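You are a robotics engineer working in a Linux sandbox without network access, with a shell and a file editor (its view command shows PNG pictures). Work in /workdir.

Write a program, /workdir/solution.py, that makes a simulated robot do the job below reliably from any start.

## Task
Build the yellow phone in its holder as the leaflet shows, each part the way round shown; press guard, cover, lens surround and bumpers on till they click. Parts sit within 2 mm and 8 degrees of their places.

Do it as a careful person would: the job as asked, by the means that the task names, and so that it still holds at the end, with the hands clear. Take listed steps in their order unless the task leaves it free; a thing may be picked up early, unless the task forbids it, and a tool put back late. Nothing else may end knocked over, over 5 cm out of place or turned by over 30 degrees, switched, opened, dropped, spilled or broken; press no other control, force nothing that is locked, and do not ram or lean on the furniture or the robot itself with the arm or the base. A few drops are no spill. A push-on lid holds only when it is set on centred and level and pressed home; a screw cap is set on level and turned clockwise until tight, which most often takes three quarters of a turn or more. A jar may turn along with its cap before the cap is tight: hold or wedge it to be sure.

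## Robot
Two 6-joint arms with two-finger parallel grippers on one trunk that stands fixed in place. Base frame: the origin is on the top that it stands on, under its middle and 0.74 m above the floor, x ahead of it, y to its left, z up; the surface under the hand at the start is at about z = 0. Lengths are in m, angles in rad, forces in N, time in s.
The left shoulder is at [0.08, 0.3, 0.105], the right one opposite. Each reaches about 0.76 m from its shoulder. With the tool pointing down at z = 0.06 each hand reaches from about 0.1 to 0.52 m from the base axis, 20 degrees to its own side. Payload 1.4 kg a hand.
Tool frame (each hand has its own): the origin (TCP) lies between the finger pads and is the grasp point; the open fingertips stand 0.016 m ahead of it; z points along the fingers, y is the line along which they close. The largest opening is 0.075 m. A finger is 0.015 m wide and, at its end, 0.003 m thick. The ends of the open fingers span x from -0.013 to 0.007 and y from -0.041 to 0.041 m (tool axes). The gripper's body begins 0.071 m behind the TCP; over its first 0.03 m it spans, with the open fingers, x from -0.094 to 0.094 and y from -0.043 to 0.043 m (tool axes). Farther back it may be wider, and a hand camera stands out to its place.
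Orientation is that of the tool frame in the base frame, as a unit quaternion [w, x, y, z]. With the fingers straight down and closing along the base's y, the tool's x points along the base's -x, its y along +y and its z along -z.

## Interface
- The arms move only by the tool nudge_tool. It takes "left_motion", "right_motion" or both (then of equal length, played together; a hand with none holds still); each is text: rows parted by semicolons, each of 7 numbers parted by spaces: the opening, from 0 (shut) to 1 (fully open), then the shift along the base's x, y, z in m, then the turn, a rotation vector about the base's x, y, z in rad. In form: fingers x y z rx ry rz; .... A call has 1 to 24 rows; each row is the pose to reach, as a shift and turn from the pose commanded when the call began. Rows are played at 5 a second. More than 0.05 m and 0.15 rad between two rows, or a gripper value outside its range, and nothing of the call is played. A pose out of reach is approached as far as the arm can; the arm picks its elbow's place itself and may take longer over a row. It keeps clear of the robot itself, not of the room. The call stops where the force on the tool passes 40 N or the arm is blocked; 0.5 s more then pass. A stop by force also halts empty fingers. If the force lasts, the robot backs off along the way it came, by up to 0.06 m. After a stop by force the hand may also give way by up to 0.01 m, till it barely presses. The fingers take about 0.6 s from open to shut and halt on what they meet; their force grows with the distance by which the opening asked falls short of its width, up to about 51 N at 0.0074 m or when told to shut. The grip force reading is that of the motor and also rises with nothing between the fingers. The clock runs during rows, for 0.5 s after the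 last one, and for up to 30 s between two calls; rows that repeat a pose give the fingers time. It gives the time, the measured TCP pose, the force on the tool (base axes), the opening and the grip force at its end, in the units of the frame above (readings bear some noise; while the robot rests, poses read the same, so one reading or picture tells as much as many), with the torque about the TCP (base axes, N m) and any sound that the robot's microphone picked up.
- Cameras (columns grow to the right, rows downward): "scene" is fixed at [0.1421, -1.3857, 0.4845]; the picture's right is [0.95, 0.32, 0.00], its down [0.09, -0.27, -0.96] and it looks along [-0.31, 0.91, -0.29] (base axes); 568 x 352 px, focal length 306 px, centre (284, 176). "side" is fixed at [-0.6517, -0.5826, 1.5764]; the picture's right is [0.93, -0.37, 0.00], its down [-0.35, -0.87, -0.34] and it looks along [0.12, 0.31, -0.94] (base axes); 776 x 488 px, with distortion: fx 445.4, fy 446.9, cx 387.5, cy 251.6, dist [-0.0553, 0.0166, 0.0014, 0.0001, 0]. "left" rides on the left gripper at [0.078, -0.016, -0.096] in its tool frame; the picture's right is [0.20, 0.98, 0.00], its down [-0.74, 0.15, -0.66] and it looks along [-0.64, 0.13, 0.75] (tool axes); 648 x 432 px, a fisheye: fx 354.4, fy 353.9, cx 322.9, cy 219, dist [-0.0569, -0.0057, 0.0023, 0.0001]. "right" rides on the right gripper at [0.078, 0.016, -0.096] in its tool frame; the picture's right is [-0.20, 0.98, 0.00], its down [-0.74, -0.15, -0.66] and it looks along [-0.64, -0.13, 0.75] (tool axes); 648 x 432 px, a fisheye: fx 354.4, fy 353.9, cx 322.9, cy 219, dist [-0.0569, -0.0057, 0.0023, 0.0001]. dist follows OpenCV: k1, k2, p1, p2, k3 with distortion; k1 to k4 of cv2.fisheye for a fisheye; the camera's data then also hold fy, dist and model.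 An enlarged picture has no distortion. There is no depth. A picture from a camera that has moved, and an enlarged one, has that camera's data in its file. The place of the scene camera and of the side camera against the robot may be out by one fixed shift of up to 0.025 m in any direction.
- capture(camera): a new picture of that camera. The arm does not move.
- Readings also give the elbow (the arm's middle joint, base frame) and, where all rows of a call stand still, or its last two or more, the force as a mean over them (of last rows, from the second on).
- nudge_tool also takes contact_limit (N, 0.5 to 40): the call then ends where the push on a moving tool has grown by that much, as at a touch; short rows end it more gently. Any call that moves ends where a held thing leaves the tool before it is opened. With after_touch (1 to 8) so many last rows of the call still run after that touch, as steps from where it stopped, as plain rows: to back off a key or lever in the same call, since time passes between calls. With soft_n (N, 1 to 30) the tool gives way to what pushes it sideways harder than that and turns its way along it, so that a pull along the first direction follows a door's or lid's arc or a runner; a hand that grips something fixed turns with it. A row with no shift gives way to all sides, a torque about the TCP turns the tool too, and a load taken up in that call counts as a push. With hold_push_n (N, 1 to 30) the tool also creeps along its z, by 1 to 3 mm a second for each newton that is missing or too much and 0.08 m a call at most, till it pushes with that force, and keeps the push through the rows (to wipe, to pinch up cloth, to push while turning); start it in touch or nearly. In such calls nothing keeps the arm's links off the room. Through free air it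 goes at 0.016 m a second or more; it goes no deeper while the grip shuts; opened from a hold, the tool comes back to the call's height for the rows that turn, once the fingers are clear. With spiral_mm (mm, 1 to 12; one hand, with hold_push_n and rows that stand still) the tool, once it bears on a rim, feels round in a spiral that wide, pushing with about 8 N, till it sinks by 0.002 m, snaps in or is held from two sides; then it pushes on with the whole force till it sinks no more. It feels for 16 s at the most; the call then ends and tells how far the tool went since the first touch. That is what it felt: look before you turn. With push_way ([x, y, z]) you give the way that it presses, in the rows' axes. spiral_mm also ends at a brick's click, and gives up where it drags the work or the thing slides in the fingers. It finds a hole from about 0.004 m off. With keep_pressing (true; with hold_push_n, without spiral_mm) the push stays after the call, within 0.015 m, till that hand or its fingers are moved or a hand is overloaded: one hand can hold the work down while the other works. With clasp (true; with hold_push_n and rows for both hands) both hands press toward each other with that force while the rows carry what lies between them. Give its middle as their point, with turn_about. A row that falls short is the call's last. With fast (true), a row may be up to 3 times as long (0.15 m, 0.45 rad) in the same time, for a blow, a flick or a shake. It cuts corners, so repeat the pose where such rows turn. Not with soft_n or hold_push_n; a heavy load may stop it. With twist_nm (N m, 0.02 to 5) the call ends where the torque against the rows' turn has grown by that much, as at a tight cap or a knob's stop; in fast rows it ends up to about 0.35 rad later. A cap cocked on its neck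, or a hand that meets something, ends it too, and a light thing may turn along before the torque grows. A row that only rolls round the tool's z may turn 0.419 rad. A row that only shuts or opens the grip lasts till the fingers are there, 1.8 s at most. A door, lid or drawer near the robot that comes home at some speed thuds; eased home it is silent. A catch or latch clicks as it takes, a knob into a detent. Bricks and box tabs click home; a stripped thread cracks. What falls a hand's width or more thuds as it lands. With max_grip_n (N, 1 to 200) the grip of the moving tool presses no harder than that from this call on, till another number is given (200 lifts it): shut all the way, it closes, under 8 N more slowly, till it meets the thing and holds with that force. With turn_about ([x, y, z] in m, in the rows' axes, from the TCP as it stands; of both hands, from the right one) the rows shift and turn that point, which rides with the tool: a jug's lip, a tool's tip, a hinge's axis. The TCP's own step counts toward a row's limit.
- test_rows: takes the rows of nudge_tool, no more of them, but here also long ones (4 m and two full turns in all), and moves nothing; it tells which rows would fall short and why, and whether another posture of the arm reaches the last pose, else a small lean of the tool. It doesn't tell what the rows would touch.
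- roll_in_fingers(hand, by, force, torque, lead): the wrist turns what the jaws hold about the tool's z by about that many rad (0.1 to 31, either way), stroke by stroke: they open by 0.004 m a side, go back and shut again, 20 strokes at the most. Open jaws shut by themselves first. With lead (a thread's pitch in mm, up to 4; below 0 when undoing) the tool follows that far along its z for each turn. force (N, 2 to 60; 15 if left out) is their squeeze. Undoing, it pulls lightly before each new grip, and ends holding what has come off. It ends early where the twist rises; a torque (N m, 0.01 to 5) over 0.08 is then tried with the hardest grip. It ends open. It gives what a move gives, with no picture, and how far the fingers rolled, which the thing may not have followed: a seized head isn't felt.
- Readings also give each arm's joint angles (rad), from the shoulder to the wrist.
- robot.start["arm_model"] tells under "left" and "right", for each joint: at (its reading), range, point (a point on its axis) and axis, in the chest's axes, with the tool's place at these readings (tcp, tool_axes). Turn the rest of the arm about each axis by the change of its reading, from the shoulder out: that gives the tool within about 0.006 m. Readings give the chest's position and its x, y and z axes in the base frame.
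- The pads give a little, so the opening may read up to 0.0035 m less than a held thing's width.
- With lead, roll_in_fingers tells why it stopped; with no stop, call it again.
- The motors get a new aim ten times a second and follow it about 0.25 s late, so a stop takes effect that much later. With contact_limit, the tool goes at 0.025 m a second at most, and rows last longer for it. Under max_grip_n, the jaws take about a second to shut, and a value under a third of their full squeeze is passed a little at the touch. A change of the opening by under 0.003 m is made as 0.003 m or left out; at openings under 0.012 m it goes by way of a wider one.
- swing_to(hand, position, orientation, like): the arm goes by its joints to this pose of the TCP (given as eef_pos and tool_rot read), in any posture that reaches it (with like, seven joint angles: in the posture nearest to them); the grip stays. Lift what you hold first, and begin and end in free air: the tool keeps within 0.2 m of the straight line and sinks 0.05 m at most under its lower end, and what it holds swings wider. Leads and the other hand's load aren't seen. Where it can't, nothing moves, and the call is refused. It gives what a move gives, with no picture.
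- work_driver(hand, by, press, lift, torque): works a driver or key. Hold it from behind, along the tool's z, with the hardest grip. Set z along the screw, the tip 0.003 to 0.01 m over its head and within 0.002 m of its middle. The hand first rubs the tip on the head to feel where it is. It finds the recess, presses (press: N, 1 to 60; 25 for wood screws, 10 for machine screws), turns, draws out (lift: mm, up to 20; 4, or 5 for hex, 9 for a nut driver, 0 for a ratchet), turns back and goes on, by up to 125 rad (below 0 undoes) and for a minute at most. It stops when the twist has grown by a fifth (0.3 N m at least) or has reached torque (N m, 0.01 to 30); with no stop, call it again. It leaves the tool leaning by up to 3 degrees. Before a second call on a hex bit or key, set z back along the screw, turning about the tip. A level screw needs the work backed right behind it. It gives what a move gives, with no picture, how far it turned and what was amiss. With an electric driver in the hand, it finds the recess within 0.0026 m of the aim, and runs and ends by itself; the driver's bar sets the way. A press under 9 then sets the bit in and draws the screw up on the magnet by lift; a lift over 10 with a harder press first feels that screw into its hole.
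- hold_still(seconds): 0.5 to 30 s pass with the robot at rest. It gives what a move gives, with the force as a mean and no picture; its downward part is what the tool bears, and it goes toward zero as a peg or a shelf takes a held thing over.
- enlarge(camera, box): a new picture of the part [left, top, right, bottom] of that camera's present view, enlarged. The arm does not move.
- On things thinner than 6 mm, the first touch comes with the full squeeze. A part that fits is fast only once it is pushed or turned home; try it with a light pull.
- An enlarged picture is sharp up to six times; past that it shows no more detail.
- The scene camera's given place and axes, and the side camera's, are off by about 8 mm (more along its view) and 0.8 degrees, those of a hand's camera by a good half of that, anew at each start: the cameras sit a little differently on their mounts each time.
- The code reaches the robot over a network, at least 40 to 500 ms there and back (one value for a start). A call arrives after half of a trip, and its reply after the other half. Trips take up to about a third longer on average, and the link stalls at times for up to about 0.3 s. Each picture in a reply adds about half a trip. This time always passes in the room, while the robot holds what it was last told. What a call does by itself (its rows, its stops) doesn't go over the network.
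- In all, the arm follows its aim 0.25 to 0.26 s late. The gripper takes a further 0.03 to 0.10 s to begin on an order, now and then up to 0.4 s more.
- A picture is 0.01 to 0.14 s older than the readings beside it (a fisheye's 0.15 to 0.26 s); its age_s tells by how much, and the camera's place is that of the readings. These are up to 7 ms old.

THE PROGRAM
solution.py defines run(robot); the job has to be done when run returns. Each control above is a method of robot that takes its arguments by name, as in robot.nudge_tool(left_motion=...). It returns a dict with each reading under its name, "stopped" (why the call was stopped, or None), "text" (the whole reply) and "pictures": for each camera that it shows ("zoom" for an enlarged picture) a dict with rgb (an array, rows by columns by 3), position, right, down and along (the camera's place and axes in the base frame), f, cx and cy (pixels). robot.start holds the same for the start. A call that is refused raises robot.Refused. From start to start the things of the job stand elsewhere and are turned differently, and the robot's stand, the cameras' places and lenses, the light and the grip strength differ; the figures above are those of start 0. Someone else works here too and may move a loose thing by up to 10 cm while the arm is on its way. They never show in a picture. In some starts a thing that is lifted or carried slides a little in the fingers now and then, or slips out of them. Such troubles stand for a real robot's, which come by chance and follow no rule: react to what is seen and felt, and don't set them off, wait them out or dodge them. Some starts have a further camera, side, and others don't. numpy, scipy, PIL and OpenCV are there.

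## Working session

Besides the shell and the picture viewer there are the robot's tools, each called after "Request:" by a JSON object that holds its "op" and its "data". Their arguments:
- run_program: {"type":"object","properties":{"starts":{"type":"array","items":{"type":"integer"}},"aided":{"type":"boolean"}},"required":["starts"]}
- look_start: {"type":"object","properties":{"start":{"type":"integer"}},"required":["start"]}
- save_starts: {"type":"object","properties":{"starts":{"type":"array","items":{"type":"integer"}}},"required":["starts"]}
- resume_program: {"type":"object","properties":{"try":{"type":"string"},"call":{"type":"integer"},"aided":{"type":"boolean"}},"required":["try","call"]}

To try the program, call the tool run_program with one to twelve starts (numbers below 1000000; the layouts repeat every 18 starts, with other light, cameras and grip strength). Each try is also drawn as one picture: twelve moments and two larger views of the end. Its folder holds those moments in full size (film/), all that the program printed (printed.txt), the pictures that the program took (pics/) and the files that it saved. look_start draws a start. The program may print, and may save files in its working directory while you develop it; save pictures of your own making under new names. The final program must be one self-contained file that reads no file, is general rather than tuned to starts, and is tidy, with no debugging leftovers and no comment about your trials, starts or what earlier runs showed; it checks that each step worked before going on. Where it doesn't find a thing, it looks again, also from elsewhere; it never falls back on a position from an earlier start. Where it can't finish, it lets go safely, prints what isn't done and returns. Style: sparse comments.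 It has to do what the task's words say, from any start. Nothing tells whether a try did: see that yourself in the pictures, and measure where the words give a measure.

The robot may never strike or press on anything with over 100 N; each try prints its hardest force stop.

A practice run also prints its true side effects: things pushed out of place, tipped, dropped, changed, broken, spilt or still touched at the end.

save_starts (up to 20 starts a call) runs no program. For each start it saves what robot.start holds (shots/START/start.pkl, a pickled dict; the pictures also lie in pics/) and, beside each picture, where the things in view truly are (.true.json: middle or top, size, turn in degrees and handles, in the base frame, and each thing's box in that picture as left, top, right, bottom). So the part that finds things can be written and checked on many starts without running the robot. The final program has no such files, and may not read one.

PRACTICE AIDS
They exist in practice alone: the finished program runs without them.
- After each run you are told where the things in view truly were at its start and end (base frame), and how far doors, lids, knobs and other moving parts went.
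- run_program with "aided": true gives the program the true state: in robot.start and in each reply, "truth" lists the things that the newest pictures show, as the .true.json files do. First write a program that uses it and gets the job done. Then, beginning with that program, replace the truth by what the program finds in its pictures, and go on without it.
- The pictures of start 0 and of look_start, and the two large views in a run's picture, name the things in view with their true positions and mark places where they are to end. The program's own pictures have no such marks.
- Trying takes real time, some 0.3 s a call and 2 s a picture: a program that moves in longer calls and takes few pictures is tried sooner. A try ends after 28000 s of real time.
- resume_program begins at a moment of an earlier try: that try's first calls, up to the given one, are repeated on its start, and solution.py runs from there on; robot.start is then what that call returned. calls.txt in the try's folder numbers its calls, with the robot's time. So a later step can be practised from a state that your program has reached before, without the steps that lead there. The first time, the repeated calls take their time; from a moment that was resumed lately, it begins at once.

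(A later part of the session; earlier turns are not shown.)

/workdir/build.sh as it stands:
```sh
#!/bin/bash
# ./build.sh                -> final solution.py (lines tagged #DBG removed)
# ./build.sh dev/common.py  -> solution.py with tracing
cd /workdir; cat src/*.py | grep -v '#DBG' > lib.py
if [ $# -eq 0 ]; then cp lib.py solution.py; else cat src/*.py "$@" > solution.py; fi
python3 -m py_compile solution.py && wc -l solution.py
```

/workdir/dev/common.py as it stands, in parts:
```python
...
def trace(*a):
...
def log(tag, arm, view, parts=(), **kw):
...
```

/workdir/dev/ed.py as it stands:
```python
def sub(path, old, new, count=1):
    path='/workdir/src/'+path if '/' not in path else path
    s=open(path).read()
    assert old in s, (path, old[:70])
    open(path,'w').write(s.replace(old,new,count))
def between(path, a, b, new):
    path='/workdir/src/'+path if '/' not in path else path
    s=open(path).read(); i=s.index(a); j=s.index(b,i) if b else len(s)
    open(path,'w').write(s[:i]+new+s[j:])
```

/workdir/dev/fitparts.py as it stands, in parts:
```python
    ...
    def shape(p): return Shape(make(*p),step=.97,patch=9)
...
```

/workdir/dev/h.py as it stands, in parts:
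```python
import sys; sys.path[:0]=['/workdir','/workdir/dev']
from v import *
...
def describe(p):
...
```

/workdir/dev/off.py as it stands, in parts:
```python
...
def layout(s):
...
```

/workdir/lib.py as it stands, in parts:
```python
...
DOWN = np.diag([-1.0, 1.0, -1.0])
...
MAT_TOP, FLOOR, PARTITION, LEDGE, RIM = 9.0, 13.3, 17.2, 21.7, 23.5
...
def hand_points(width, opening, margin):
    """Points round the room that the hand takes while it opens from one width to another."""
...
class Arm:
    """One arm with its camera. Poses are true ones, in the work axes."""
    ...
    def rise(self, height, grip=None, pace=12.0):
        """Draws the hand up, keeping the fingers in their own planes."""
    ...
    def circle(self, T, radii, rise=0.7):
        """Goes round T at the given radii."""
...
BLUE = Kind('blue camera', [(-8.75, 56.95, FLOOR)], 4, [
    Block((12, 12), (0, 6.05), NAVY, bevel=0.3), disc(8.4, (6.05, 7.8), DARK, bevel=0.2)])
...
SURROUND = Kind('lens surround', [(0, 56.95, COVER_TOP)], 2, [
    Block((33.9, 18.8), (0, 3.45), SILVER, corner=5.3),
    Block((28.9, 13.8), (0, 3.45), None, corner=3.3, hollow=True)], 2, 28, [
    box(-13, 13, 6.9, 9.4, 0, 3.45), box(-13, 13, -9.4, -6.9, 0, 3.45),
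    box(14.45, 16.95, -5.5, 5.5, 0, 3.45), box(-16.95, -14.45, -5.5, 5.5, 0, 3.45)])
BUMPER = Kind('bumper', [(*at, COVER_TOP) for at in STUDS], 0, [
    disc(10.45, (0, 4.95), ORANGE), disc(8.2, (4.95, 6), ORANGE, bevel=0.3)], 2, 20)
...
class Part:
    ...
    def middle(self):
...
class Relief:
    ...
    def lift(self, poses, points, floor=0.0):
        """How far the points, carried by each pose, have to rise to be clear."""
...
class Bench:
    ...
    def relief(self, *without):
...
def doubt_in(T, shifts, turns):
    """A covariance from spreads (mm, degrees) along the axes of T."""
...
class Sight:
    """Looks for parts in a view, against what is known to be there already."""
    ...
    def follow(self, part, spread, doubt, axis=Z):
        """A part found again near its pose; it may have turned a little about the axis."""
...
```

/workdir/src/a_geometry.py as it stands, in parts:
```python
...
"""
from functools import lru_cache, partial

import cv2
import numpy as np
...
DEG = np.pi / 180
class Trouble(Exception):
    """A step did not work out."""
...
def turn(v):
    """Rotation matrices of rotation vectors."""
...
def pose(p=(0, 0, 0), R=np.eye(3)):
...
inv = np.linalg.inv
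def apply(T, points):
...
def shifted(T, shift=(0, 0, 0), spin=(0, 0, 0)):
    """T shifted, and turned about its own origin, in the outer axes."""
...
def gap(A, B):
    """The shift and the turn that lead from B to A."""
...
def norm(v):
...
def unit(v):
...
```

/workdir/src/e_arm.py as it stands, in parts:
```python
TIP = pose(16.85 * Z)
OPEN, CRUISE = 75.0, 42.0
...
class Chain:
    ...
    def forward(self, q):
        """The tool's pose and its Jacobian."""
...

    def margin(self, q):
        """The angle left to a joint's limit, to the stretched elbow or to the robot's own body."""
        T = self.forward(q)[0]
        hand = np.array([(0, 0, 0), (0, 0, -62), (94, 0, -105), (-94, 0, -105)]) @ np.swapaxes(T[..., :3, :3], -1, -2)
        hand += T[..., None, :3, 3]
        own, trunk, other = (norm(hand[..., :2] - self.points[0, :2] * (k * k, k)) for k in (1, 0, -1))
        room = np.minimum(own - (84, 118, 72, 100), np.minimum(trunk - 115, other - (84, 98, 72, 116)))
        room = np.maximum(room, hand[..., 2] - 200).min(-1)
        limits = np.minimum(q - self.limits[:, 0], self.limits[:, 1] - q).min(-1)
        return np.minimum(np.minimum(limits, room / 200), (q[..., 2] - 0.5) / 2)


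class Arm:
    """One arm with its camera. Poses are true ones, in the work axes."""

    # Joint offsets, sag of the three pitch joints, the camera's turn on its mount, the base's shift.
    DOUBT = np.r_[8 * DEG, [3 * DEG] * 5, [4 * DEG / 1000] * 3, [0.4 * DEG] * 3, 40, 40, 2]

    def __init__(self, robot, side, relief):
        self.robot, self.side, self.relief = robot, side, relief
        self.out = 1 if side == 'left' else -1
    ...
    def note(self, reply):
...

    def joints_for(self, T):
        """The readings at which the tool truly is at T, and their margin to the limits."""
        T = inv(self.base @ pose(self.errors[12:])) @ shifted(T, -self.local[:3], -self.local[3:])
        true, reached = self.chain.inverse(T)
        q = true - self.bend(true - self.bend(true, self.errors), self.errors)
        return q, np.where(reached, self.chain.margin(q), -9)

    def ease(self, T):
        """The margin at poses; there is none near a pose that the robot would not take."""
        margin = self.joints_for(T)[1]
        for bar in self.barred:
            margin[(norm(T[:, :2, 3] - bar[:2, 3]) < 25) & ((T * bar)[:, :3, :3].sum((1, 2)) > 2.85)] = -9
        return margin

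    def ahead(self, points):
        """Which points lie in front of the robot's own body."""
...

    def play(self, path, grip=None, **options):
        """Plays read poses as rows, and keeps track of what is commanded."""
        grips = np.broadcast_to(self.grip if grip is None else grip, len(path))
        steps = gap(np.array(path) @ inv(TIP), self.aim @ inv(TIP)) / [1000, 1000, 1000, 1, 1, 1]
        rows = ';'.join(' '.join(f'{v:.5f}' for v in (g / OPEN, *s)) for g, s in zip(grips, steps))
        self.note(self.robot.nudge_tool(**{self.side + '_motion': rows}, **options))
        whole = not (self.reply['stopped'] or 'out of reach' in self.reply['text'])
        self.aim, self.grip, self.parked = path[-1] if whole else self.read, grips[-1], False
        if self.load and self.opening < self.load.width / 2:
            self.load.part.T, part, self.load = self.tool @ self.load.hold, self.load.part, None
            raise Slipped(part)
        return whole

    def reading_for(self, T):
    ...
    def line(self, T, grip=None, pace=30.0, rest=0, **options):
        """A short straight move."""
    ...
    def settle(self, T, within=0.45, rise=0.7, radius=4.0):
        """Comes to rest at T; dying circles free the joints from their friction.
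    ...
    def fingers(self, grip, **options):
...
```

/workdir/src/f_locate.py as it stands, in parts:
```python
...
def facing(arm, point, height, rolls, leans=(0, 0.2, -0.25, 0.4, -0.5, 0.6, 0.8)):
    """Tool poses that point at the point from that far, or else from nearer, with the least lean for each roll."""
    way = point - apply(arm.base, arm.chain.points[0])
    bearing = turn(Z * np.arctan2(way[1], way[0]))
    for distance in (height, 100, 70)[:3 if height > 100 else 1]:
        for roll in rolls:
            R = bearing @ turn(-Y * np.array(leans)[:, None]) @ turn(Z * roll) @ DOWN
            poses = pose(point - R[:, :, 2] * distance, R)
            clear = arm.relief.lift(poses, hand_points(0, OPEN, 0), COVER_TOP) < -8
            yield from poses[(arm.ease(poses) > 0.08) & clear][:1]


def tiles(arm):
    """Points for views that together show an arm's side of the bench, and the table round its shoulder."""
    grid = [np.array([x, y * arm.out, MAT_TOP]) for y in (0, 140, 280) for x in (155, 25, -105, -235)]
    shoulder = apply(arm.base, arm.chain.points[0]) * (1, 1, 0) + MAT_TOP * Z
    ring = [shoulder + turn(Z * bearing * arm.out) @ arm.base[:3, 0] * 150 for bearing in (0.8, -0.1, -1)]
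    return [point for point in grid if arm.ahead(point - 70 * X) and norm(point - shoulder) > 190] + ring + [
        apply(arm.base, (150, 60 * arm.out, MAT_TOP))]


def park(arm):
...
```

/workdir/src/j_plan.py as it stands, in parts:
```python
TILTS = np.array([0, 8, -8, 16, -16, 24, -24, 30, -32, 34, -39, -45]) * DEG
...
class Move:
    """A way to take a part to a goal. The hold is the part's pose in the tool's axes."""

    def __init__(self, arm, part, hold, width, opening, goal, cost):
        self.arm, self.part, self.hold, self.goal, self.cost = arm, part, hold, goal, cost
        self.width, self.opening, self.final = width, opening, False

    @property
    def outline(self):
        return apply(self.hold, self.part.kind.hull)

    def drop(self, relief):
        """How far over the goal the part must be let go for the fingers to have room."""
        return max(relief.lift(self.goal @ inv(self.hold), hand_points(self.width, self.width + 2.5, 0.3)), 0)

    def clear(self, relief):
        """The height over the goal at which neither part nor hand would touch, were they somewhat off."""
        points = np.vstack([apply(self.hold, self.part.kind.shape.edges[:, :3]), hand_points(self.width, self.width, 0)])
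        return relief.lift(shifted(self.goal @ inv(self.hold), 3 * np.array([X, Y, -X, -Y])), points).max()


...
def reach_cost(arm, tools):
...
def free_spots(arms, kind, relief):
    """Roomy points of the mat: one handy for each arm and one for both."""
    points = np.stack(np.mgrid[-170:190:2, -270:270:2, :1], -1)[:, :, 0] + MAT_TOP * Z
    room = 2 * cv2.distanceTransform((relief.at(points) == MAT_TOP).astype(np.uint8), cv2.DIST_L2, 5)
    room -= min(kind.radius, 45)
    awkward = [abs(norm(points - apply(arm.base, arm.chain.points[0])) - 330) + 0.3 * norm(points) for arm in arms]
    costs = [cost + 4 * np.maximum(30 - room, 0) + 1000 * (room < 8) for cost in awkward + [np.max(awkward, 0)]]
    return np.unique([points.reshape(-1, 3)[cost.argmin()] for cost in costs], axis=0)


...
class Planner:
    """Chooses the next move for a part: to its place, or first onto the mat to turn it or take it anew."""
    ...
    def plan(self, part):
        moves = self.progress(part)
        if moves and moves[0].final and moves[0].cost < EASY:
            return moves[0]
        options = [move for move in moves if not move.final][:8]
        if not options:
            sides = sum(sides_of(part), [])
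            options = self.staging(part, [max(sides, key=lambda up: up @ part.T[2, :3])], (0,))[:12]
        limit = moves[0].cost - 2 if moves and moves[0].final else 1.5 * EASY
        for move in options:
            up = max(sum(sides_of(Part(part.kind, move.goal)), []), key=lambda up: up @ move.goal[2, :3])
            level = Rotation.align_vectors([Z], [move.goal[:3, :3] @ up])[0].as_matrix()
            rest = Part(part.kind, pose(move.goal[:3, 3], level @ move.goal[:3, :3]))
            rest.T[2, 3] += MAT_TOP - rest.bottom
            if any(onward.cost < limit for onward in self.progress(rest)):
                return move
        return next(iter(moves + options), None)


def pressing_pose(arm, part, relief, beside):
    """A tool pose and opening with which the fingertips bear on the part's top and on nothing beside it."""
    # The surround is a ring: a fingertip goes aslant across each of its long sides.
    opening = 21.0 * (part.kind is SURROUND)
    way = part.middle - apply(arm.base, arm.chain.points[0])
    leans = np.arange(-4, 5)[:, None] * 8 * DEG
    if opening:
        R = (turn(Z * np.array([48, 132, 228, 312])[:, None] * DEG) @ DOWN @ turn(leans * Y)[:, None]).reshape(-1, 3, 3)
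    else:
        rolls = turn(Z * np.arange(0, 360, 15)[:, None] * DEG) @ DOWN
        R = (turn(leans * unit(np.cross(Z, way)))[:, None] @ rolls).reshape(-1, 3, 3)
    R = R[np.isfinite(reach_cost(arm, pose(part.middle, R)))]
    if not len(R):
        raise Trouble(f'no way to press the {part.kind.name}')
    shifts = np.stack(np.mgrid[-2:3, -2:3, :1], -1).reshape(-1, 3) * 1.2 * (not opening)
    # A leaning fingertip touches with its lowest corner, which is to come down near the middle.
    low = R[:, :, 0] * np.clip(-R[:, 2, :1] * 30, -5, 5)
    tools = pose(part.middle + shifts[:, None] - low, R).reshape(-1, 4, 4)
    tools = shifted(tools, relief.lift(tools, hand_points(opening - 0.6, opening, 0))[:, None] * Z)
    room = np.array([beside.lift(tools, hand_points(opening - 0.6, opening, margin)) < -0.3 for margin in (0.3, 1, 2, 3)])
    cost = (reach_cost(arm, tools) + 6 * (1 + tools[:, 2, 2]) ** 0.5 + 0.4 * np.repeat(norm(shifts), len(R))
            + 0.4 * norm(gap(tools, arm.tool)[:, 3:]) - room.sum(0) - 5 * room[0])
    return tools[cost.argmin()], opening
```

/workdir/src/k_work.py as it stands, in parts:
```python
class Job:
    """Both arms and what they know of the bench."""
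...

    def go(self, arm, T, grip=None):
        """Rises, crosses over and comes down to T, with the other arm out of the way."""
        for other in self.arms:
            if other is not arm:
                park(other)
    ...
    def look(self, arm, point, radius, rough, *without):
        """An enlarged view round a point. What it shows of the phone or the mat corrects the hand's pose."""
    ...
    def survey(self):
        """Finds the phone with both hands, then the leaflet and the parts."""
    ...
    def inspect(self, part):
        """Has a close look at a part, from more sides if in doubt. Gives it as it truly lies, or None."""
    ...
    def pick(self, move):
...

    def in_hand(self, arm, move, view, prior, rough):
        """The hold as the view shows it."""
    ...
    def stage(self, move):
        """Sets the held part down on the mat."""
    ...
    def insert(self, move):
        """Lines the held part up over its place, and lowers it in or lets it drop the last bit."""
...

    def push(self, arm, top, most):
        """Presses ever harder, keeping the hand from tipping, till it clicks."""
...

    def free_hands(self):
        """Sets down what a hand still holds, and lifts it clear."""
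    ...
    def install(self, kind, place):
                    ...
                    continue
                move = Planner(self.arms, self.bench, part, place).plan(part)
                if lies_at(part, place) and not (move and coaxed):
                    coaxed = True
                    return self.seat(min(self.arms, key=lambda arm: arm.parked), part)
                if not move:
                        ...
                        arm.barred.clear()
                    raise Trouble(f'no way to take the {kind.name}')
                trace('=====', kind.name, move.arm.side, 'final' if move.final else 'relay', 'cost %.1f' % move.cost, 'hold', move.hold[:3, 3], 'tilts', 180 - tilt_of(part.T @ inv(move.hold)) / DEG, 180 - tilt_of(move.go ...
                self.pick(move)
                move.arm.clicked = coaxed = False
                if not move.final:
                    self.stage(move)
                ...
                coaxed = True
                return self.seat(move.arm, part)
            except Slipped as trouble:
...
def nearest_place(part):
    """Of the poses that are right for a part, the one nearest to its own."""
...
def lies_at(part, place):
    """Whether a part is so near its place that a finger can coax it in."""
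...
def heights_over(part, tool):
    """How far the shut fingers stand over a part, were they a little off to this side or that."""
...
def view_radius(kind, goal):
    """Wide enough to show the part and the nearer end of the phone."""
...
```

```bash
cd /workdir; cat > /tmp/e.py <<'E'
import sys; sys.path.insert(0,'/workdir/dev')
from ed import *
between('e_arm.py','    def margin(self, q):','class Arm:','''    def margin(self, q):
        """The angle left to a joint's limit or to the stretched elbow."""
        return np.minimum(np.minimum(q - self.limits[:, 0], self.limits[:, 1] - q).min(-1), (q[..., 2] - 0.5) / 2)

    def room(self, q):
        """Roughly, the room left between the hand and the robot's own body."""
        T = self.forward(q)[0]
        hand = np.array([(0, 0, 0), (0, 0, -62), (94, 0, -105), (-94, 0, -105)]) @ np.swapaxes(T[..., :3, :3], -1, -2)
        hand += T[..., None, :3, 3]
        own, trunk, other = (norm(hand[..., :2] - self.points[0, :2] * (k * k, k)) for k in (1, 0, -1))
        room = np.minimum(own - (84, 118, 72, 100), np.minimum(trunk - 115, other - (84, 98, 72, 116)))
        return np.maximum(room, hand[..., 2] - 200).min(-1)


''')
sub('e_arm.py','''        """The margin at poses; there is none near a pose that the robot would not take."""
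        margin = self.joints_for(T)[1]
''','''        """The margin at poses, to the robot's body too; there is none near a pose that the robot would not take."""
        q, margin = self.joints_for(T)
        margin = np.minimum(margin, self.chain.room(q) / 200)
''')
sub('e_arm.py','''    def play(self, path, grip=None, **options):
        """Plays read poses as rows, and keeps track of what is commanded."""
        grips = np.broadcast_to(self.grip if grip is None else grip, len(path))
        steps = gap(np.array(path) @ inv(TIP), self.aim @ inv(TIP)) / [1000, 1000, 1000, 1, 1, 1]
        rows = ';'.join(' '.join(f'{v:.5f}' for v in (g / OPEN, *s)) for g, s in zip(grips, steps))
        self.note(self.robot.nudge_tool(**{self.side + '_motion': rows}, **options))
        whole = not (self.reply['stopped'] or 'out of reach' in self.reply['text'])
        self.aim, self.grip, self.parked = path[-1] if whole else self.read, grips[-1], False
''','''    def rows(self, path, grip):
        steps = gap(np.array(path) @ inv(TIP), self.aim @ inv(TIP)) / [1000, 1000, 1000, 1, 1, 1]
        return {self.side + '_motion': ';'.join(' '.join(f'{v:.5f}' for v in (grip / OPEN, *step)) for step in steps)}

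    def allows(self, poses):
        """Asks the robot whether the shut hand can go through these poses."""
        return 'short' not in self.robot.test_rows(**self.rows([self.reading_for(T) for T in poses], 0))['text']

    def play(self, path, grip=None, **options):
        """Plays read poses as rows, and keeps track of what is commanded."""
        self.grip = self.grip if grip is None else grip
        self.note(self.robot.nudge_tool(**self.rows(path, self.grip), **options))
        whole = not (self.reply['stopped'] or 'out of reach' in self.reply['text'])
        self.aim, self.parked = path[-1] if whole else self.read, False
''')
sub('e_arm.py','''    def joints_for(self, T):''','''    @property
    def shoulder(self):
        return apply(self.base, self.chain.points[0] * (1, 1, 0))

    def joints_for(self, T):''')
import re
for f in ('f_locate.py','j_plan.py','k_work.py'):
    p='/workdir/src/'+f; s=open(p).read()
    s=s.replace('apply(arm.base, arm.chain.points[0]) * (1, 1, 0)','arm.shoulder').replace('apply(arm.base, arm.chain.points[0])','arm.shoulder'); open(p,'w').write(s)
sub('f_locate.py','''    shoulder = arm.shoulder + MAT_TOP * Z
    ring = [shoulder + turn(Z * bearing * arm.out) @ arm.base[:3, 0] * 150 for bearing in (0.8, -0.1, -1)]
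    return [point for point in grid if arm.ahead(point - 70 * X) and norm(point - shoulder) > 190] + ring + [''','''    ring = [arm.shoulder + turn(Z * bearing * arm.out) @ arm.base[:3, 0] * 150 + MAT_TOP * Z for bearing in (0.8, -0.1, -1)]
    return [point for point in grid if arm.ahead(point - 70 * X) and norm(point - arm.shoulder) > 190] + ring + [''')
sub('f_locate.py','from that far, or else from nearer, with','from that far if they can, with')
sub('f_locate.py','for distance in (height, 100, 70)[:3 if height > 100 else 1]:','for distance in sorted({height, 70, 100, 150}, key=lambda distance: abs(distance - height)):')
sub('j_plan.py','''def pressing_pose(''','''    def shoves(self, part, stroke=45):
        """Ways to push a part that cannot be taken to where it can, best first: the arm and the tool's two poses."""
        tips, top = hand_points(0, 0, 0), apply(part.T, part.kind.hull)[:, 2].max()
        found = []
        for way in turn(Z * np.arange(0, 360, 22.5)[:, None] * DEG) @ X:
            track = shifted(part.T, np.arange(3, stroke + 9, 3)[:, None] * way)
            lifts = self.relief.lift(track, part.kind.shape.faces[:, :3])
            if lifts.max() > 0.7:
                continue
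            end = Part(part.kind, shifted(part.T, stroke * way + min(lifts[-1], 0) * Z))
            onward = self.plan(end)
            worth = (onward.cost if onward else 40 - min(norm(end.middle - arm.shoulder) for arm in self.arms) / 10) - lifts[-1]
            side, behind = np.cross(way, Z), (apply(part.T, part.kind.hull) @ way).min()
            for sign, tilt, lean in product((1, -1), TILTS[:-1], np.array([0, 15, 30, 45]) * DEG):
                R = turn(side * lean) @ turn(way * sign * tilt) @ np.c_[-sign * side, sign * way, -Z]
                points = tips @ R.T
                points = points[points[:, 2] < points[:, 2].min() + min(top - part.bottom, 5) + 0.1]
                spot = way * (behind - 4 - (points @ way).max()) + side * ((part.middle - points.mean(0)) @ side)
                tools = pose(spot + np.arange(-4, stroke + 5, 4)[:, None] * way, R)
                level = self.relief.lift(tools, hand_points(0, 0, 1.5)).max()
                if level + points[:, 2].min() < top - min(2.5, (top - part.bottom) / 2) + 1.5:
                    found.append((worth + 4 * tilt ** 2 + 4 * lean ** 2, shifted(tools[[1, -1]], (level - 1.5) * Z)))
        options = []
        for arm in self.arms if found else []:
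            q, margin = arm.joints_for(np.array([tools for _, tools in found]))
            room = np.minimum(arm.chain.room(q).min(1), 20)
            options += [(cost - r / 3, arm, tools) for (cost, tools), r, m in zip(found, room, margin.min(1)) if m > 0.05 and r > -60]
        return [option[1:] for option in sorted(options, key=lambda option: option[0])]


def pressing_pose(''')
sub('j_plan.py','''        return next(iter(moves + options), None)


    def shoves''','''        return next(iter(moves + options), None)

    def shoves''')
sub('a_geometry.py','from functools import lru_cache, partial\n','from functools import lru_cache, partial\nfrom itertools import product\n')
sub('k_work.py','''    def in_hand(''','''    def shove(self, part, options):
        """Pushes a part along the ground with the shut fingers."""
        for arm in self.arms:
            park(arm)
        for arm, (start, end) in options[:200]:
            inward = unit((arm.shoulder - start[:3, 3]) * (1, 1, 0))
            if arm.allows(shifted(np.array([start] * 3 + [end]), np.array([CRUISE * Z - 70 * inward, CRUISE * Z, 0 * Z, 0 * Z]) + 4 * inward)):
                break
        else:
            raise Trouble(f'no way to take the {part.kind.name}')
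        trace('===== shove', arm.side, start[:3, 3], end[:3, 3], start[:3, 2])  #DBG
        move = Move(arm, part, inv(start) @ part.T, 0, 0, None, 0)
        self.go(arm, shifted(start, 20 * Z), 0)
        off = gap(self.track(arm, move, True), start)[:3] * (1, 1, 0)
        arm.settle(shifted(start, off + (part.kind.size[2] + 5) * Z), 1)
        arm.line(shifted(start, off - 2 * Z), pace=3, rest=1)
        arm.line(shifted(end, off - Z), pace=4, rest=1)
        part.T = shifted(part.T, end[:3, 3] - start[:3, 3])
        arm.line(shifted(arm.tool, 4 * unit(start[:3, 3] - end[:3, 3])), pace=4)

    def in_hand(''')
sub('k_work.py','''                move = Planner(self.arms, self.bench, part, place).plan(part)
''','''                planner = Planner(self.arms, self.bench, part, place)
                move = planner.plan(part)
''')
sub('k_work.py','''                    raise Trouble(f'no way to take the {kind.name}')
                trace('=====', kind.name''','''                    self.shove(part, planner.shoves(part))
                    continue
                trace('=====', kind.name''')
E
python3 /tmp/e.py; grep -n "shoulder" src/*.py; ./build.sh dev/common.py; cat > dev/t20.py <<'E'
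from off import *
for s,p in ((9,(127,-317)),(10,(144,-273)),(16,(138,-241)),(6,None)):
    bench,arms,F=layout(s)
    if p:
        bench.parts=[q for q in bench.parts if q.kind is BUMPER and norm(q.middle[:2]+F[:2]-p)>20]
        P=Part(BUMPER,pose(np.r_[p,9 if s==10 else 0]-F)); bench.parts.append(P)
    else: P=[q for q in bench.parts if q.kind is BLUE][0]
    t=time.time(); pl=Planner(arms,bench,P,P.kind.places[0]); print(s,P.middle,pl.plan(P)); o=pl.shoves(P); print(len(o),time.time()-t)
    for a,T in o[:8]+o[50:51]+o[199:200]: print('  ',a.side,T[0,:3,3]-P.middle,T[1,:3,3]-T[0,:3,3],T[0,:3,2],a.chain.room(a.joints_for(T)[0]))
E
python3 dev/t20.py
```

```text
src/e_arm.py:127:    def shoulder(self):
src/f_locate.py:23:    way = point - arm.shoulder
src/f_locate.py:34:    """Points for views that together show an arm's side of the bench, and the table round its shoulder."""
src/f_locate.py:36:    ring = [arm.shoulder + turn(Z * bearing * arm.out) @ arm.base[:3, 0] * 150 + MAT_TOP * Z for bearing in (0.8, -0.1, -1)]
src/f_locate.py:37:    return [point for point in grid if arm.ahead(point - 70 * X) and norm(point - arm.shoulder) > 190] + ring + [
src/j_plan.py:118:    awkward = [abs(norm(points - arm.shoulder) - 330) + 0.3 * norm(points) for arm in arms]
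src/j_plan.py:204:            worth = (onward.cost if onward else 40 - min(norm(end.middle - arm.shoulder) for arm in self.arms) / 10) - lifts[-1]
src/j_plan.py:227:    way = part.middle - arm.shoulder
src/k_work.py:25:        return sorted(self.arms, key=lambda arm: norm(point - arm.shoulder) + 60 * arm.parked)
src/k_work.py:201:            inward = unit((arm.shoulder - start[:3, 3]) * (1, 1, 0))
2149 solution.py
9 [-243. -257.    3.] NoneTraceback (most recent call last):
  File "/workdir/dev/t20.py", line 8, in <module>
    t=time.time(); pl=Planner(arms,bench,P,P.kind.places[0]); print(s,P.middle,pl.plan(P)); o=pl.shoves(P); print(len(o),time.time()-t)
                                                                                              ~~~~~~~~~^^^
  File "/workdir/lib.py", line 1627, in shoves
    q, margin = arm.joints_for(np.array([tools for _, tools in found]))
                ~~~~~~~~~~~~~~^^^^^^^^^^^^^^^^^^^^^^^^^^^^^^^^^^^^^^^^^
  File "/workdir/lib.py", line 601, in joints_for
    true, reached = self.chain.inverse(T)
                    ~~~~~~~~~~~~~~~~~~^^^
  File "/workdir/lib.py", line 516, in inverse
    miss, J = gap(T, now) * scale, J * scale[:, None]
              ~~~^^^^^^^^
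  File "/workdir/lib.py", line 62, in gap
    rotvec(A[..., :3, :3] @ np.swapaxes(B[..., :3, :3], -1, -2))], -1)
    ~~~~~~^^^^^^^^^^^^^^^^^^^^^^^^^^^^^^^^^^^^^^^^^^^^^^^^^^^^^^
  File "/workdir/lib.py", line 37, in rotvec
    return Rotation.from_matrix(R).as_rotvec()
           ~~~~~~~~~~~~~~~~~~~~^^^
  File "scipy/spatial/transform/_rotation.pyx", line 1128, in scipy.spatial.transform._rotation.Rotation.from_matrix
ValueError: Expected `matrix` to have shape (3, 3) or (N, 3, 3), got (1374, 2, 3, 3)
```

```bash
cd /workdir; python3 - <<'E'
import sys; sys.path.insert(0,'/workdir/dev')
from ed import *
sub('a_geometry.py','return Rotation.from_matrix(R).as_rotvec()','return Rotation.from_matrix(R.reshape(-1, 3, 3)).as_rotvec().reshape(R.shape[:-1])')
E
./build.sh dev/common.py; python3 dev/t20.py
```

```text
2149 solution.py
9 [-243. -257.    3.] None
412 33.99695158004761
   right [-8.42 10.98 -0.95] [ 18.37 -44.35   0.  ] [-0.46 -0.19 -0.87] [-35.96  -5.76]
   right [-13.72  -1.81  -0.95] [44.35 18.37  0.  ] [-0.19  0.46 -0.87] [-37.51  -4.88]
   right [ -37.68 -104.89    9.65] [ 44.35 -18.37   0.  ] [ 0.17 -0.68 -0.72] [-35.74  -1.09]
   right [-11.99   6.94  -0.95] [ 33.94 -33.94   0.  ] [-0.35 -0.35 -0.87] [-40.38  -5.13]
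   right [-13.47  -2.41  -1.61] [44.35 18.37  0.  ] [-0.16  0.38 -0.91] [-41.85  -7.93]
   right [-6.18 11.4  -2.54] [ 18.37 -44.35   0.  ] [-0.25 -0.11 -0.96] [-42.54 -13.71]
   right [-11.54   7.39  -1.61] [ 33.94 -33.94   0.  ] [-0.29 -0.29 -0.91] [-44.46  -7.89]
   right [-7.83 11.23 -1.61] [ 18.37 -44.35   0.  ] [-0.38 -0.16 -0.91] [-42.57  -9.49]
   right [-5.41 10.77 -1.49] [ 18.37 -44.35   0.  ] [ 0.06 -0.51 -0.86] [-55.06 -41.37]
   right [9.79 9.79 0.04] [-44.35 -18.37   0.  ] [-0.4   0.38 -0.84] [-12.18 -42.87]
10 [-126. -213.   12.] None
807 33.4967520236969
   right [ -8.42 -10.98  -0.95] [18.37 44.35  0.  ] [-0.46  0.19 -0.87] [-16.04  13.93]
   right [-13.72   1.81  -0.95] [ 44.35 -18.37   0.  ] [-0.19 -0.46 -0.87] [-17.67  14.49]
   right [-11.99   6.94  -0.95] [ 33.94 -33.94   0.  ] [-0.35 -0.35 -0.87] [-18.6   11.83]
   right [-13.47   2.41  -1.61] [ 44.35 -18.37   0.  ] [-0.16 -0.38 -0.91] [-21.97  11.27]
   right [ -7.83 -11.23  -1.61] [18.37 44.35  0.  ] [-0.38  0.16 -0.91] [-23.34  10.29]
   right [ -5.3  -12.74   0.04] [ 0. 48.  0.] [-0.5   0.22 -0.84] [-17.69 -15.48]
   right [ -3.57 -13.32  -0.95] [ 0. 48.  0.] [-0.5   0.   -0.87] [-18.6    8.43]
   right [-11.99  -6.94  -0.95] [33.94 33.94  0.  ] [-0.35  0.35 -0.87] [-23.95  13.93]
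   right [-11.89  -4.03  -2.54] [44.35 18.37  0.  ] [-0.11  0.25 -0.96] [-38.92   7.72]
   right [ -0.26 -12.48  -4.5 ] [ 0. 48.  0.] [ 0.  0. -1.] [-54.27 -13.42]
16 [-232. -131.    3.] <lib.Move object at 0x7f02a498cdd0>
917 34.98820447921753
   right [ -3.57 -13.32  -0.03] [ 0. 48.  0.] [-0.5   0.   -0.87] [-7.44 23.1 ]
   right [-13.72   1.81  -0.95] [ 44.35 -18.37   0.  ] [-0.19 -0.46 -0.87] [-8.73 21.95]
   right [-13.32  -3.57  -0.95] [48.  0.  0.] [ 0.   -0.5  -0.87] [-9.97 24.07]
   right [  6.94 -11.99  -0.95] [-33.94  33.94   0.  ] [-0.35 -0.35 -0.87] [-2.21 -4.12]
   right [  1.81 -13.72   2.46] [-18.37  44.35   0.  ] [-0.46 -0.19 -0.87] [-8.77 14.  ]
   right [-11.99   6.94  -0.95] [ 33.94 -33.94   0.  ] [-0.35 -0.35 -0.87] [-7.54  8.36]
   right [-13.32  -2.93  -1.61] [48.  0.  0.] [ 0.   -0.41 -0.91] [-14.04  21.  ]
   right [  6.8  -11.29   1.33] [-33.94  33.94   0.  ] [-0.61  0.04 -0.79] [12.87 -4.13]
   right [-34.16 -12.74  -0.53] [48.  0.  0.] [ 0.   -0.56 -0.83] [-25.87   4.47]
   right [-11.97  -3.27  -1.5 ] [44.35 18.37  0.  ] [ 0.12  0.35 -0.93] [-50.43  -2.69]
6 [ 50. 258.   6.] None
384 5.8353564739227295
   left [-12.69   0.26  -2.  ] [48.  0.  0.] [ 0.  0. -1.] [233.15 280.69]
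   left [-12.69  -0.26  -7.5 ] [48.  0.  0.] [ 0.  0. -1.] [233.23 280.76]
   left [-13.07   0.88  -0.65] [48.  0.  0.] [ 0.    0.14 -0.99] [234.06 281.44]
   left [-12.69  -0.26  -1.61] [48.  0.  0.] [ 0.   -0.14 -0.99] [232.05 279.72]
   left [-13.07  -0.88  -6.51] [48.  0.  0.] [ 0.   -0.14 -0.99] [231.76 279.42]
   left [-12.69   0.26  -6.51] [48.  0.  0.] [ 0.    0.14 -0.99] [234.53 281.9 ]
   left [-12.08   0.34  -0.63] [48.  0.  0.] [ 0.26  0.   -0.97] [217.88 265.38]
   left [-12.08  -0.34  -6.39] [48.  0.  0.] [ 0.26  0.   -0.97] [217.99 265.47]
   left [-12.94   3.17   5.74] [48.  0.  0.] [ 0.46  0.41 -0.79] [208.04 256.03]
   left [  0.35 -13.12   4.51] [ 0. 48.  0.] [ 0.14  0.5  -0.86] [203.83 188.31]
```

```bash
cd /workdir; cat > /tmp/e.py <<'E'
import sys; sys.path.insert(0,'/workdir/dev')
from ed import *
between('j_plan.py','    def shoves(','def pressing_pose(','''    def shoves(self, part, stroke=45):
        """Ways to push a part that cannot be taken to where it can, best first: an arm and the tool's two poses."""
        found = []
        for way in turn(Z * np.arange(0, 360, 22.5)[:, None] * DEG) @ X:
            lifts = self.relief.lift(shifted(part.T, np.arange(3, stroke + 9, 3)[:, None] * way), part.kind.shape.faces[:, :3])
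            if lifts.max() < 0.7:
                end = Part(part.kind, shifted(part.T, stroke * way + lifts[-1] * Z))
                onward = self.plan(end)
                cost = onward.cost if onward else 40 - min(norm(end.middle - arm.shoulder) for arm in self.arms) / 10
                found += [(cost - lifts[-1] + 8 * (1 + tools[0, 2, 2]), tools) for tools in strokes(part, way, stroke, self.relief)]
        options = []
        for arm in self.arms if found else []:
            q, margins = arm.joints_for(np.array([tools for _, tools in found]))
            options += [(cost - min(room, 20) / 3, arm, tools) for (cost, tools), room, margin
                        in zip(found, arm.chain.room(q).min(1), margins.min(1)) if margin > 0.05 and room > -60]
        return [option[1:] for option in sorted(options, key=lambda option: option[0])]


def strokes(part, way, length, relief):
    """First and last poses in which the outer face of the shut fingers pushes a part along the ground."""
    hull, side, hand = apply(part.T, part.kind.hull), np.cross(way, Z), hand_points(0, 0, 1)
    tip, height = hand[:, 2] > -9, min(np.ptp(hull[:, 2]), 5)
    for sign, tilt, lean in product((1, -1), TILTS, np.array([0, 15, 30, 45]) * DEG):
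        R = turn(side * lean) @ turn(way * sign * tilt) @ np.c_[-sign * side, sign * way, -Z]
        points = hand[tip] @ R.T
        points = points[points[:, 2] < points[:, 2].min() + height]
        spot = way * ((hull @ way).min() - 3 - (points @ way).max()) + side * ((part.middle - points.mean(0)) @ side)
        tools = pose(spot + np.arange(-4, length + 4, 4)[:, None] * way, R)
        level = relief.lift(tools, hand[tip]).max()
        if relief.lift(tools, hand[~tip]).max() < level - 3 and level + points[:, 2].min() < hull[:, 2].max() - height / 2:
            yield shifted(tools[[1, -1]], (level - 1) * Z)


''')
sub('k_work.py','''            if arm.allows(shifted(np.array([start] * 3 + [end]), np.array([CRUISE * Z - 70 * inward, CRUISE * Z, 0 * Z, 0 * Z]) + 4 * inward)):
''','''            above = shifted(start, CRUISE * Z)
            if arm.allows(shifted(np.array([shifted(above, -70 * inward), above, start, end]), 4 * inward)):
''')
sub('k_work.py','''        arm.line(shifted(start, off - 2 * Z), pace=3, rest=1)
        arm.line(shifted(end, off - Z), pace=4, rest=1)
''','''        arm.line(shifted(start, off - 3 * Z), pace=3, rest=1)
        arm.line(shifted(end, off - 2 * Z), pace=4, rest=1)
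''')
# pressing: best arm, drift made up for
between('j_plan.py','def pressing_pose(',None,'''def pressing_pose(arm, part, relief, beside):
    """The cost, tool pose and opening with which the fingertips bear on the part's top and on nothing beside it."""
    # The surround is a ring: a fingertip goes aslant across each of its long sides.
    opening = 21.0 * (part.kind is SURROUND)
    way = part.middle - arm.shoulder
    leans = np.arange(-4, 5)[:, None] * 8 * DEG
    if opening:
        R = (turn(Z * np.array([48, 132, 228, 312])[:, None] * DEG) @ DOWN @ turn(leans * Y)[:, None]).reshape(-1, 3, 3)
    else:
        rolls = turn(Z * np.arange(0, 360, 15)[:, None] * DEG) @ DOWN
        R = (turn(leans * unit(np.cross(Z, way)))[:, None] @ rolls).reshape(-1, 3, 3)
    R = R[np.isfinite(reach_cost(arm, pose(part.middle, R)))]
    if not len(R):
        return np.inf, None, opening
    shifts = np.stack(np.mgrid[-2:3, -2:3, :1], -1).reshape(-1, 3) * 1.2 * (not opening)
    # A leaning fingertip touches with its lowest corner, which is to come down near the middle.
    low = R[:, :, 0] * np.clip(-R[:, 2, :1] * 30, -5, 5)
    tools = pose(part.middle + shifts[:, None] - low, R).reshape(-1, 4, 4)
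    tools = shifted(tools, relief.lift(tools, hand_points(opening - 0.6, opening, 0))[:, None] * Z)
    room = np.array([beside.lift(tools, hand_points(opening - 0.6, opening, margin)) < -0.3 for margin in (0.3, 1, 2, 3)])
    cost = (reach_cost(arm, tools) + 6 * (1 + tools[:, 2, 2]) ** 0.5 + 0.4 * np.repeat(norm(shifts), len(R))
            + np.where(arm.parked, 1.3, 0.4 * norm(gap(tools, arm.tool)[:, 3:])) - room.sum(0) - 5 * room[0])
    return cost.min(), tools[cost.argmin()], opening


''')
E
python3 /tmp/e.py; ./build.sh dev/common.py; python3 dev/t20.py 2>&1 | head -12; grep -h -E "^  pressed" runs/023*/trace.txt | grep high | awk '{print}' | sed -E 's/.*\[ *([-0-9.]+) +([-0-9.]+) *\]/\1 \2/' | awk '{printf "%.1f ", sqrt($1*$1+$2*$2)}'
```

```text
2155 solution.py
9 [-243. -257.    3.] None
352 36.842774629592896
   right [-14.45  -0.04  -0.31] [44.35 18.37  0.  ] [-0.21  0.52 -0.83] [-36.01  -3.81]
   right [-14.18  -0.7   -0.7 ] [44.35 18.37  0.  ] [-0.19  0.46 -0.87] [-38.53  -5.61]
   right [-13.35  -5.58  -0.31] [33.94 33.94  0.  ] [-0.4   0.4  -0.83] [-31.11  -5.31]
   right [-6.64 11.21 -2.18] [ 18.37 -44.35   0.  ] [-0.25 -0.11 -0.96] [-42.41 -14.05]
   right [-13.83  -1.53  -1.32] [44.35 18.37  0.  ] [-0.16  0.38 -0.91] [-42.64  -8.47]
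   right [-8.7  10.87 -1.32] [ 18.37 -44.35   0.  ] [-0.38 -0.16 -0.91] [-42.85 -10.16]
   right [-12.21   6.72  -1.32] [ 33.94 -33.94   0.  ] [-0.29 -0.29 -0.91] [-45.19  -8.38]
   right [-12.62  -3.23  -2.18] [44.35 18.37  0.  ] [-0.11  0.25 -0.96] [-47.35 -11.45]
   right [-9.05 -8.68 -4.  ] [33.94 33.94  0.  ] [ 0.  0. -1.] [-54.76 -25.95]
   right [10.78  5.22 -1.3 ] [-44.35 -18.37   0.  ] [-0.51 -0.06 -0.86] [ -8.45 -47.91]
1.9 0.8 2.1 0.6 1.6 0.6 1.1 1.3 1.0 1.3 2.2 1.6 1.3 1.6 1.9 1.6 1.0 0.7 0.5 0.4 0.5 0.8 1.3 0.5 0.6 1.9 0.9 1.3 0.5 1.0 1.9 1.5 1.0 0.6 1.4 0.9 0.8 1.4 1.3 0.9 0.9 1.8 1.3 1.2 1.9 1.0 1.0 1.4 0.5 1.6 0.3 1.1 1.6 1.4 1.0 1.4 0.6 0.7 1.4 1.4 0.3 1.5 1.0 1.9 2.1 1.1 1.0 1.5 1.2 0.3 0.4 1.8 1.3 
```

```bash
cd /workdir; cat > /tmp/e.py <<'E'
import sys; sys.path.insert(0,'/workdir/dev')
from ed import *
between('k_work.py','    def push(self, arm, top, most):','    def free_hands(','''    def touch(self, arm, top, height):
        """Comes down lightly on something; if the hand strays on the way, again with that made up for."""
        aim = top
        for _ in range(3):
            arm.settle(shifted(aim, height * Z), 0.7)
            arm.line(shifted(aim, -5 * Z), pace=2, rest=1)
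            stray = gap(arm.tool, top)[:3] * (1, 1, 0)
            if norm(stray) < 2.2:
                return
            trace('  STRAY', stray)  #DBG
            aim = shifted(aim, -0.8 * stray)
            arm.rise(height + 4, pace=4)
        arm.line(shifted(aim, -5 * Z), pace=2, rest=1)

    def push(self, arm, top, most):
        """Presses ever harder, keeping the hand from tipping, till it clicks."""
        lean = np.zeros(3)
        for depth in range(13, 100, 7):
            if self.clicked or arm.force[2] > most or not arm.line(shifted(top, -depth * Z, lean), pace=3, rest=1):
                break
            lean += gap(top, arm.tool)[3:]
        arm.line(shifted(top, -4 * Z), pace=8, rest=1)

    def seat(self, part):
        """Presses a part home, rubbing it about if it sits too high, and checks that it is in."""
        kind, goal = part.kind, nearest_place(part)
        point, radius = goal[:3, 3] + 3 * Z, view_radius(part.kind, goal)
        part.T = goal
        options = [(*pressing_pose(arm, part, self.bench.relief(), self.bench.relief(part)), arm) for arm in self.arms]
        _, top, opening, arm = min(options, key=lambda option: option[0])
        if top is None:
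            raise Trouble(f'no way to press the {kind.name}')
        if arm.parked:
            self.go(arm, shifted(top, 20 * Z), OPEN)
        for rub in (0, 4, 6):
            sight = Sight(self.look(arm, point, radius, not arm.local.any(), part), arm, self.bench, [part])
            seen = sight.follow(Part(kind, shifted(goal, kind.clicks * Z)), 3, doubt_in(goal, (1.5, 1.5, 0.7), (4, 4, 4)))
            off = gap(seen.T, goal)
            trace('  left', describe(seen), off[:3], off[3:] / DEG)  #DBG
            log('left', arm, sight.view, parts=[seen])  #DBG
            if seen.support < 0.3 or not lies_at(seen, goal):
                break
            self.go(arm, shifted(top, 9 * Z), opening)
            self.look(arm, point, radius, True)
            if rub:
                self.touch(arm, shifted(top, off[:3] * (1, 1, 0)), 5 + kind.clicks)
                arm.circle(shifted(top, -3 * Z), np.r_[0, 1, 2, 3, [rub] * 6, np.linspace(rub, 0, 12)], 0)
                arm.rise(8, pace=4)
            self.touch(arm, top, 3 + kind.clicks)
            if kind.clicks:
                self.push(arm, top, kind.push)
                part.seated = self.clicked
                trace('  pressed', rub, '0', self.clicked, arm.side)  #DBG
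            else:
                self.look(arm, point, radius, False)
                heights = heights_over(part, arm.tool)
                part.seated = heights.min() < 1.1 and heights.max() > -1.1 and off[2] < 2 and norm(off[3:5]) < 5.5 * DEG
                trace('  pressed', rub, 'high %.2f %.2f' % (heights.min(), heights.max()), gap(arm.tool, top)[:2])  #DBG
            arm.rise(16, pace=5)
            if part.seated:
                return
            arm.fingers(OPEN)
            if not kind.clicks and heights.max() < -1.4:
                self.bench.parts.remove(part)
                self.refuted.append(part)
                raise Trouble(f'the {kind.name} is not where it seemed to be')
        part.T = seen.T if seen.support > 0.3 else goal
        raise Trouble(f'the {kind.name} did not go home')

''')
sub('k_work.py','''        arm.line(shifted(aim, -5 * Z), pace=2, rest=1)

    def push''','''        arm.line(shifted(aim, -5 * Z), pace=2, rest=1)

    def push''')
sub('k_work.py','return self.seat(min(self.arms, key=lambda arm: arm.parked), part)','return self.seat(part)')
sub('k_work.py','return self.seat(move.arm, part)','return self.seat(part)')
sub('k_work.py','''    def go(self, arm, T, grip=None):''','''    @property
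    def clicked(self):
        return any(arm.clicked for arm in self.arms)

    def go(self, arm, T, grip=None):''')
sub('k_work.py','''                move.arm.clicked = coaxed = False
''','''                self.arms[0].clicked = self.arms[1].clicked = coaxed = False
''')
E
python3 /tmp/e.py; grep -n -E "pressed" runs/023_start10/trace.txt | head -4; awk '/===== blue/{f=1} /===== large/{f=0} f' runs/023_start10/trace.txt | awk '/left blue/{g=1} g' | cut -c1-170 | head -24
```

```text
188:  pressed 0 high 0.04 0.04 [ 1.78 -0.69]
307:  pressed 0 high 2.95 2.96 [-0.33  0.68]
323:  pressed 4 high 0.24 0.26 [1.59 1.3 ]
418:  pressed 0 high 0.38 0.38 [-0.02 -0.56]
  left blue camera [-8.6 57.6 17.4] t1 y2 w86 sh0.20 su0.57 [0.21 0.66 0.18] [-0.6  -0.79  2.1 ]
  [pic 41 left]
.407 r 2  [-10.2  56.5  28.3] off [ 1.5 -0.8  1.8] [ 0.  -0.5  0.1] F [ 0.3  1.1 -0.3] op 0.0  
  rig 0.99 123 [-1.16  0.07  0.09] [-0.05 -0.11  0.13] sd [0.07 0.28 0.28]
.412 r 16  [-8.2 57.9 23.8] off [-0.6 -2.2  0.2] [-0.4  0.  -0.1] F [-0.2  1.2  1.7] op 0.0  
.415 r 16  [-10.5  56.   25. ] off [ 1.8 -0.2 -0.9] [-0.1 -0.3 -0.1] F [ 0.7 -0.7 -0.5] op 0.0  
.417 r 6  [-10.4  57.4  23.2] off [ 1.7 -1.7 -7.2] [-0.4 -0.1 -0.1] F [0.2 1.3 3. ] op 0.0  
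  rig 0.98 123 [ 1.28 -1.02  0.88] [-0.04  0.04 -0.15] sd [0.06 0.2  0.2 ]
  pressed 0 high 2.95 2.96 [-0.33  0.68]
.419 r 5  [-10.2  56.3  37.5] off [1.2 0.1 2.7] [ 0.3 -0.5 -0.1] F [-0.4 -0.9 -0.2] op 0.0  
.420 r 2  [-10.2  56.4  39. ] off [1.2 0.  1.1] [ 0.1 -0.5 -0. ] F [-0.4  0.6 -1.2] op 74.9  
  rig 0.99 143 [-0.49  0.62 -0.69] [ 0.01  0.01 -0.  ] sd [0.08 0.21 0.23]
  left blue camera [-8.5 57.7 17.4] t1 y0 w143 sh0.30 su0.67 [0.24 0.69 0.22] [-1.13 -0.04  0.16]
  [pic 42 left]
.422 r 2  [-8.7 57.  32. ] off [ 0.1 -0.5 -2. ] [-0.5 -0.3  0.1] F [0.9 3.1 0.5] op 0.0  
  rig 0.99 128 [-1.1  -0.14  0.22] [-0.05  0.05 -0.07] sd [0.08 0.29 0.27]
.426 r 16  [-9.  58.3 26.4] off [ 0.5 -1.9 -0.4] [-0.4 -0.3 -0. ] F [-0.5  1.   0. ] op 0.0  
.430 r 16  [-9.4 56.8 25.7] off [ 0.9 -0.4  0.4] [-0.1 -0.1  0. ] F [-0.6  0.3  0.4] op 0.0  
.434 r 16  [-8.8 55.5 25.2] off [0.2 0.9 0.9] [ 0.1 -0.3  0.2] F [-1.6 -2.5 -1.6] op 0.0  
.437 r 16  [-9.1 57.1 26.1] off [ 0.6 -0.7  0. ] [ 0.  -0.2  0. ] F [ 0.7  0.5 -0.4] op 0.0  
.439 r 5  [-8.2 57.1 21.4] off [-0.3 -0.7 -3.4] [-0.4  0.1  0.1] F [-0.7  1.1  3. ] op 0.0  
.444 r 22  [-7.7 56.7 21.5] off [-1.1 -0.9 -3.5] [-0.5  0.2  0.1] F [0.9 0.3 1.3] op 0.0  
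.445 r 3  [-7.8 56.9 21.2] off [-1.  -1.1 -5.3] [-0.6  0.3 -0. ] F [0.7 0.6 3. ] op 0.0  
  rig 0.98 118 [0.61 0.2  0.16] [-0.01  0.04 -0.06] sd [0.06 0.2  0.2 ]
```

```bash
cd /workdir; cat > /tmp/e.py <<'E'
import sys; sys.path.insert(0,'/workdir/dev')
from ed import *
between('k_work.py','''        aim = top
        for _ in range(3):''','    def push(','''        aim = top
        for k in range(3):
            if k:
                trace('  STRAY', gap(arm.tool, top)[:2])  #DBG
                aim = shifted(aim, 0.8 * gap(top, arm.tool)[:3] * (1, 1, 0))
                arm.rise(height + 4, pace=4)
            arm.settle(shifted(aim, height * Z), 0.7)
            arm.line(shifted(aim, -5 * Z), pace=2, rest=1)
            if norm(gap(top, arm.tool)[:2]) < 2.2:
                break

''')
E
python3 /tmp/e.py; cat > dev/e22.py <<'E'
def _run(robot):
    job = Job(robot); job.survey()
    _f = Arm.fingers
    def fingers(self, grip, **o):
        if o.get('max_grip_n') == 5:
            for g in (7.5, 20, 6.5, 20, 5.5, 20, 4.5, 20, 6.5):
                _f(self, g, max_grip_n=200); trace('  EXP', g, self.opening, self.reply[self.side + '_grasp_force'])
            for n in (5, 8, 12):
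                _f(self, 0, max_grip_n=n); trace('  EXP shut', n, self.opening, self.reply[self.side + '_grasp_force'])
                _f(self, 0); trace('  EXP shut', n, self.opening, self.reply[self.side + '_grasp_force'])
            _f(self, 20, max_grip_n=200); _f(self, 6.5)
        return _f(self, grip, **o)
    Arm.fingers = fingers
    place = BUMPER.places[0]
    part = min((p for p in job.bench.parts if p.kind is BUMPER), key=lambda p: norm(p.middle - job.arms[1].shoulder))
    for _ in range(6):
        try:
            job.free_hands()
            part = job.inspect(part)
            if not part: break
            planner = Planner(job.arms, job.bench, part, place); move = planner.plan(part)
            if not move:
                job.shove(part, planner.shoves(part)); continue
            trace('===== plan', move.arm.side, move.cost, move.final)
            job.pick(move)
            if move.final: break
            job.stage(move)
        except Trouble as t:
            trace('!!!', t)
    job.free_hands()
E
./build.sh dev/common.py dev/e22.py
```

```text
2206 solution.py
```

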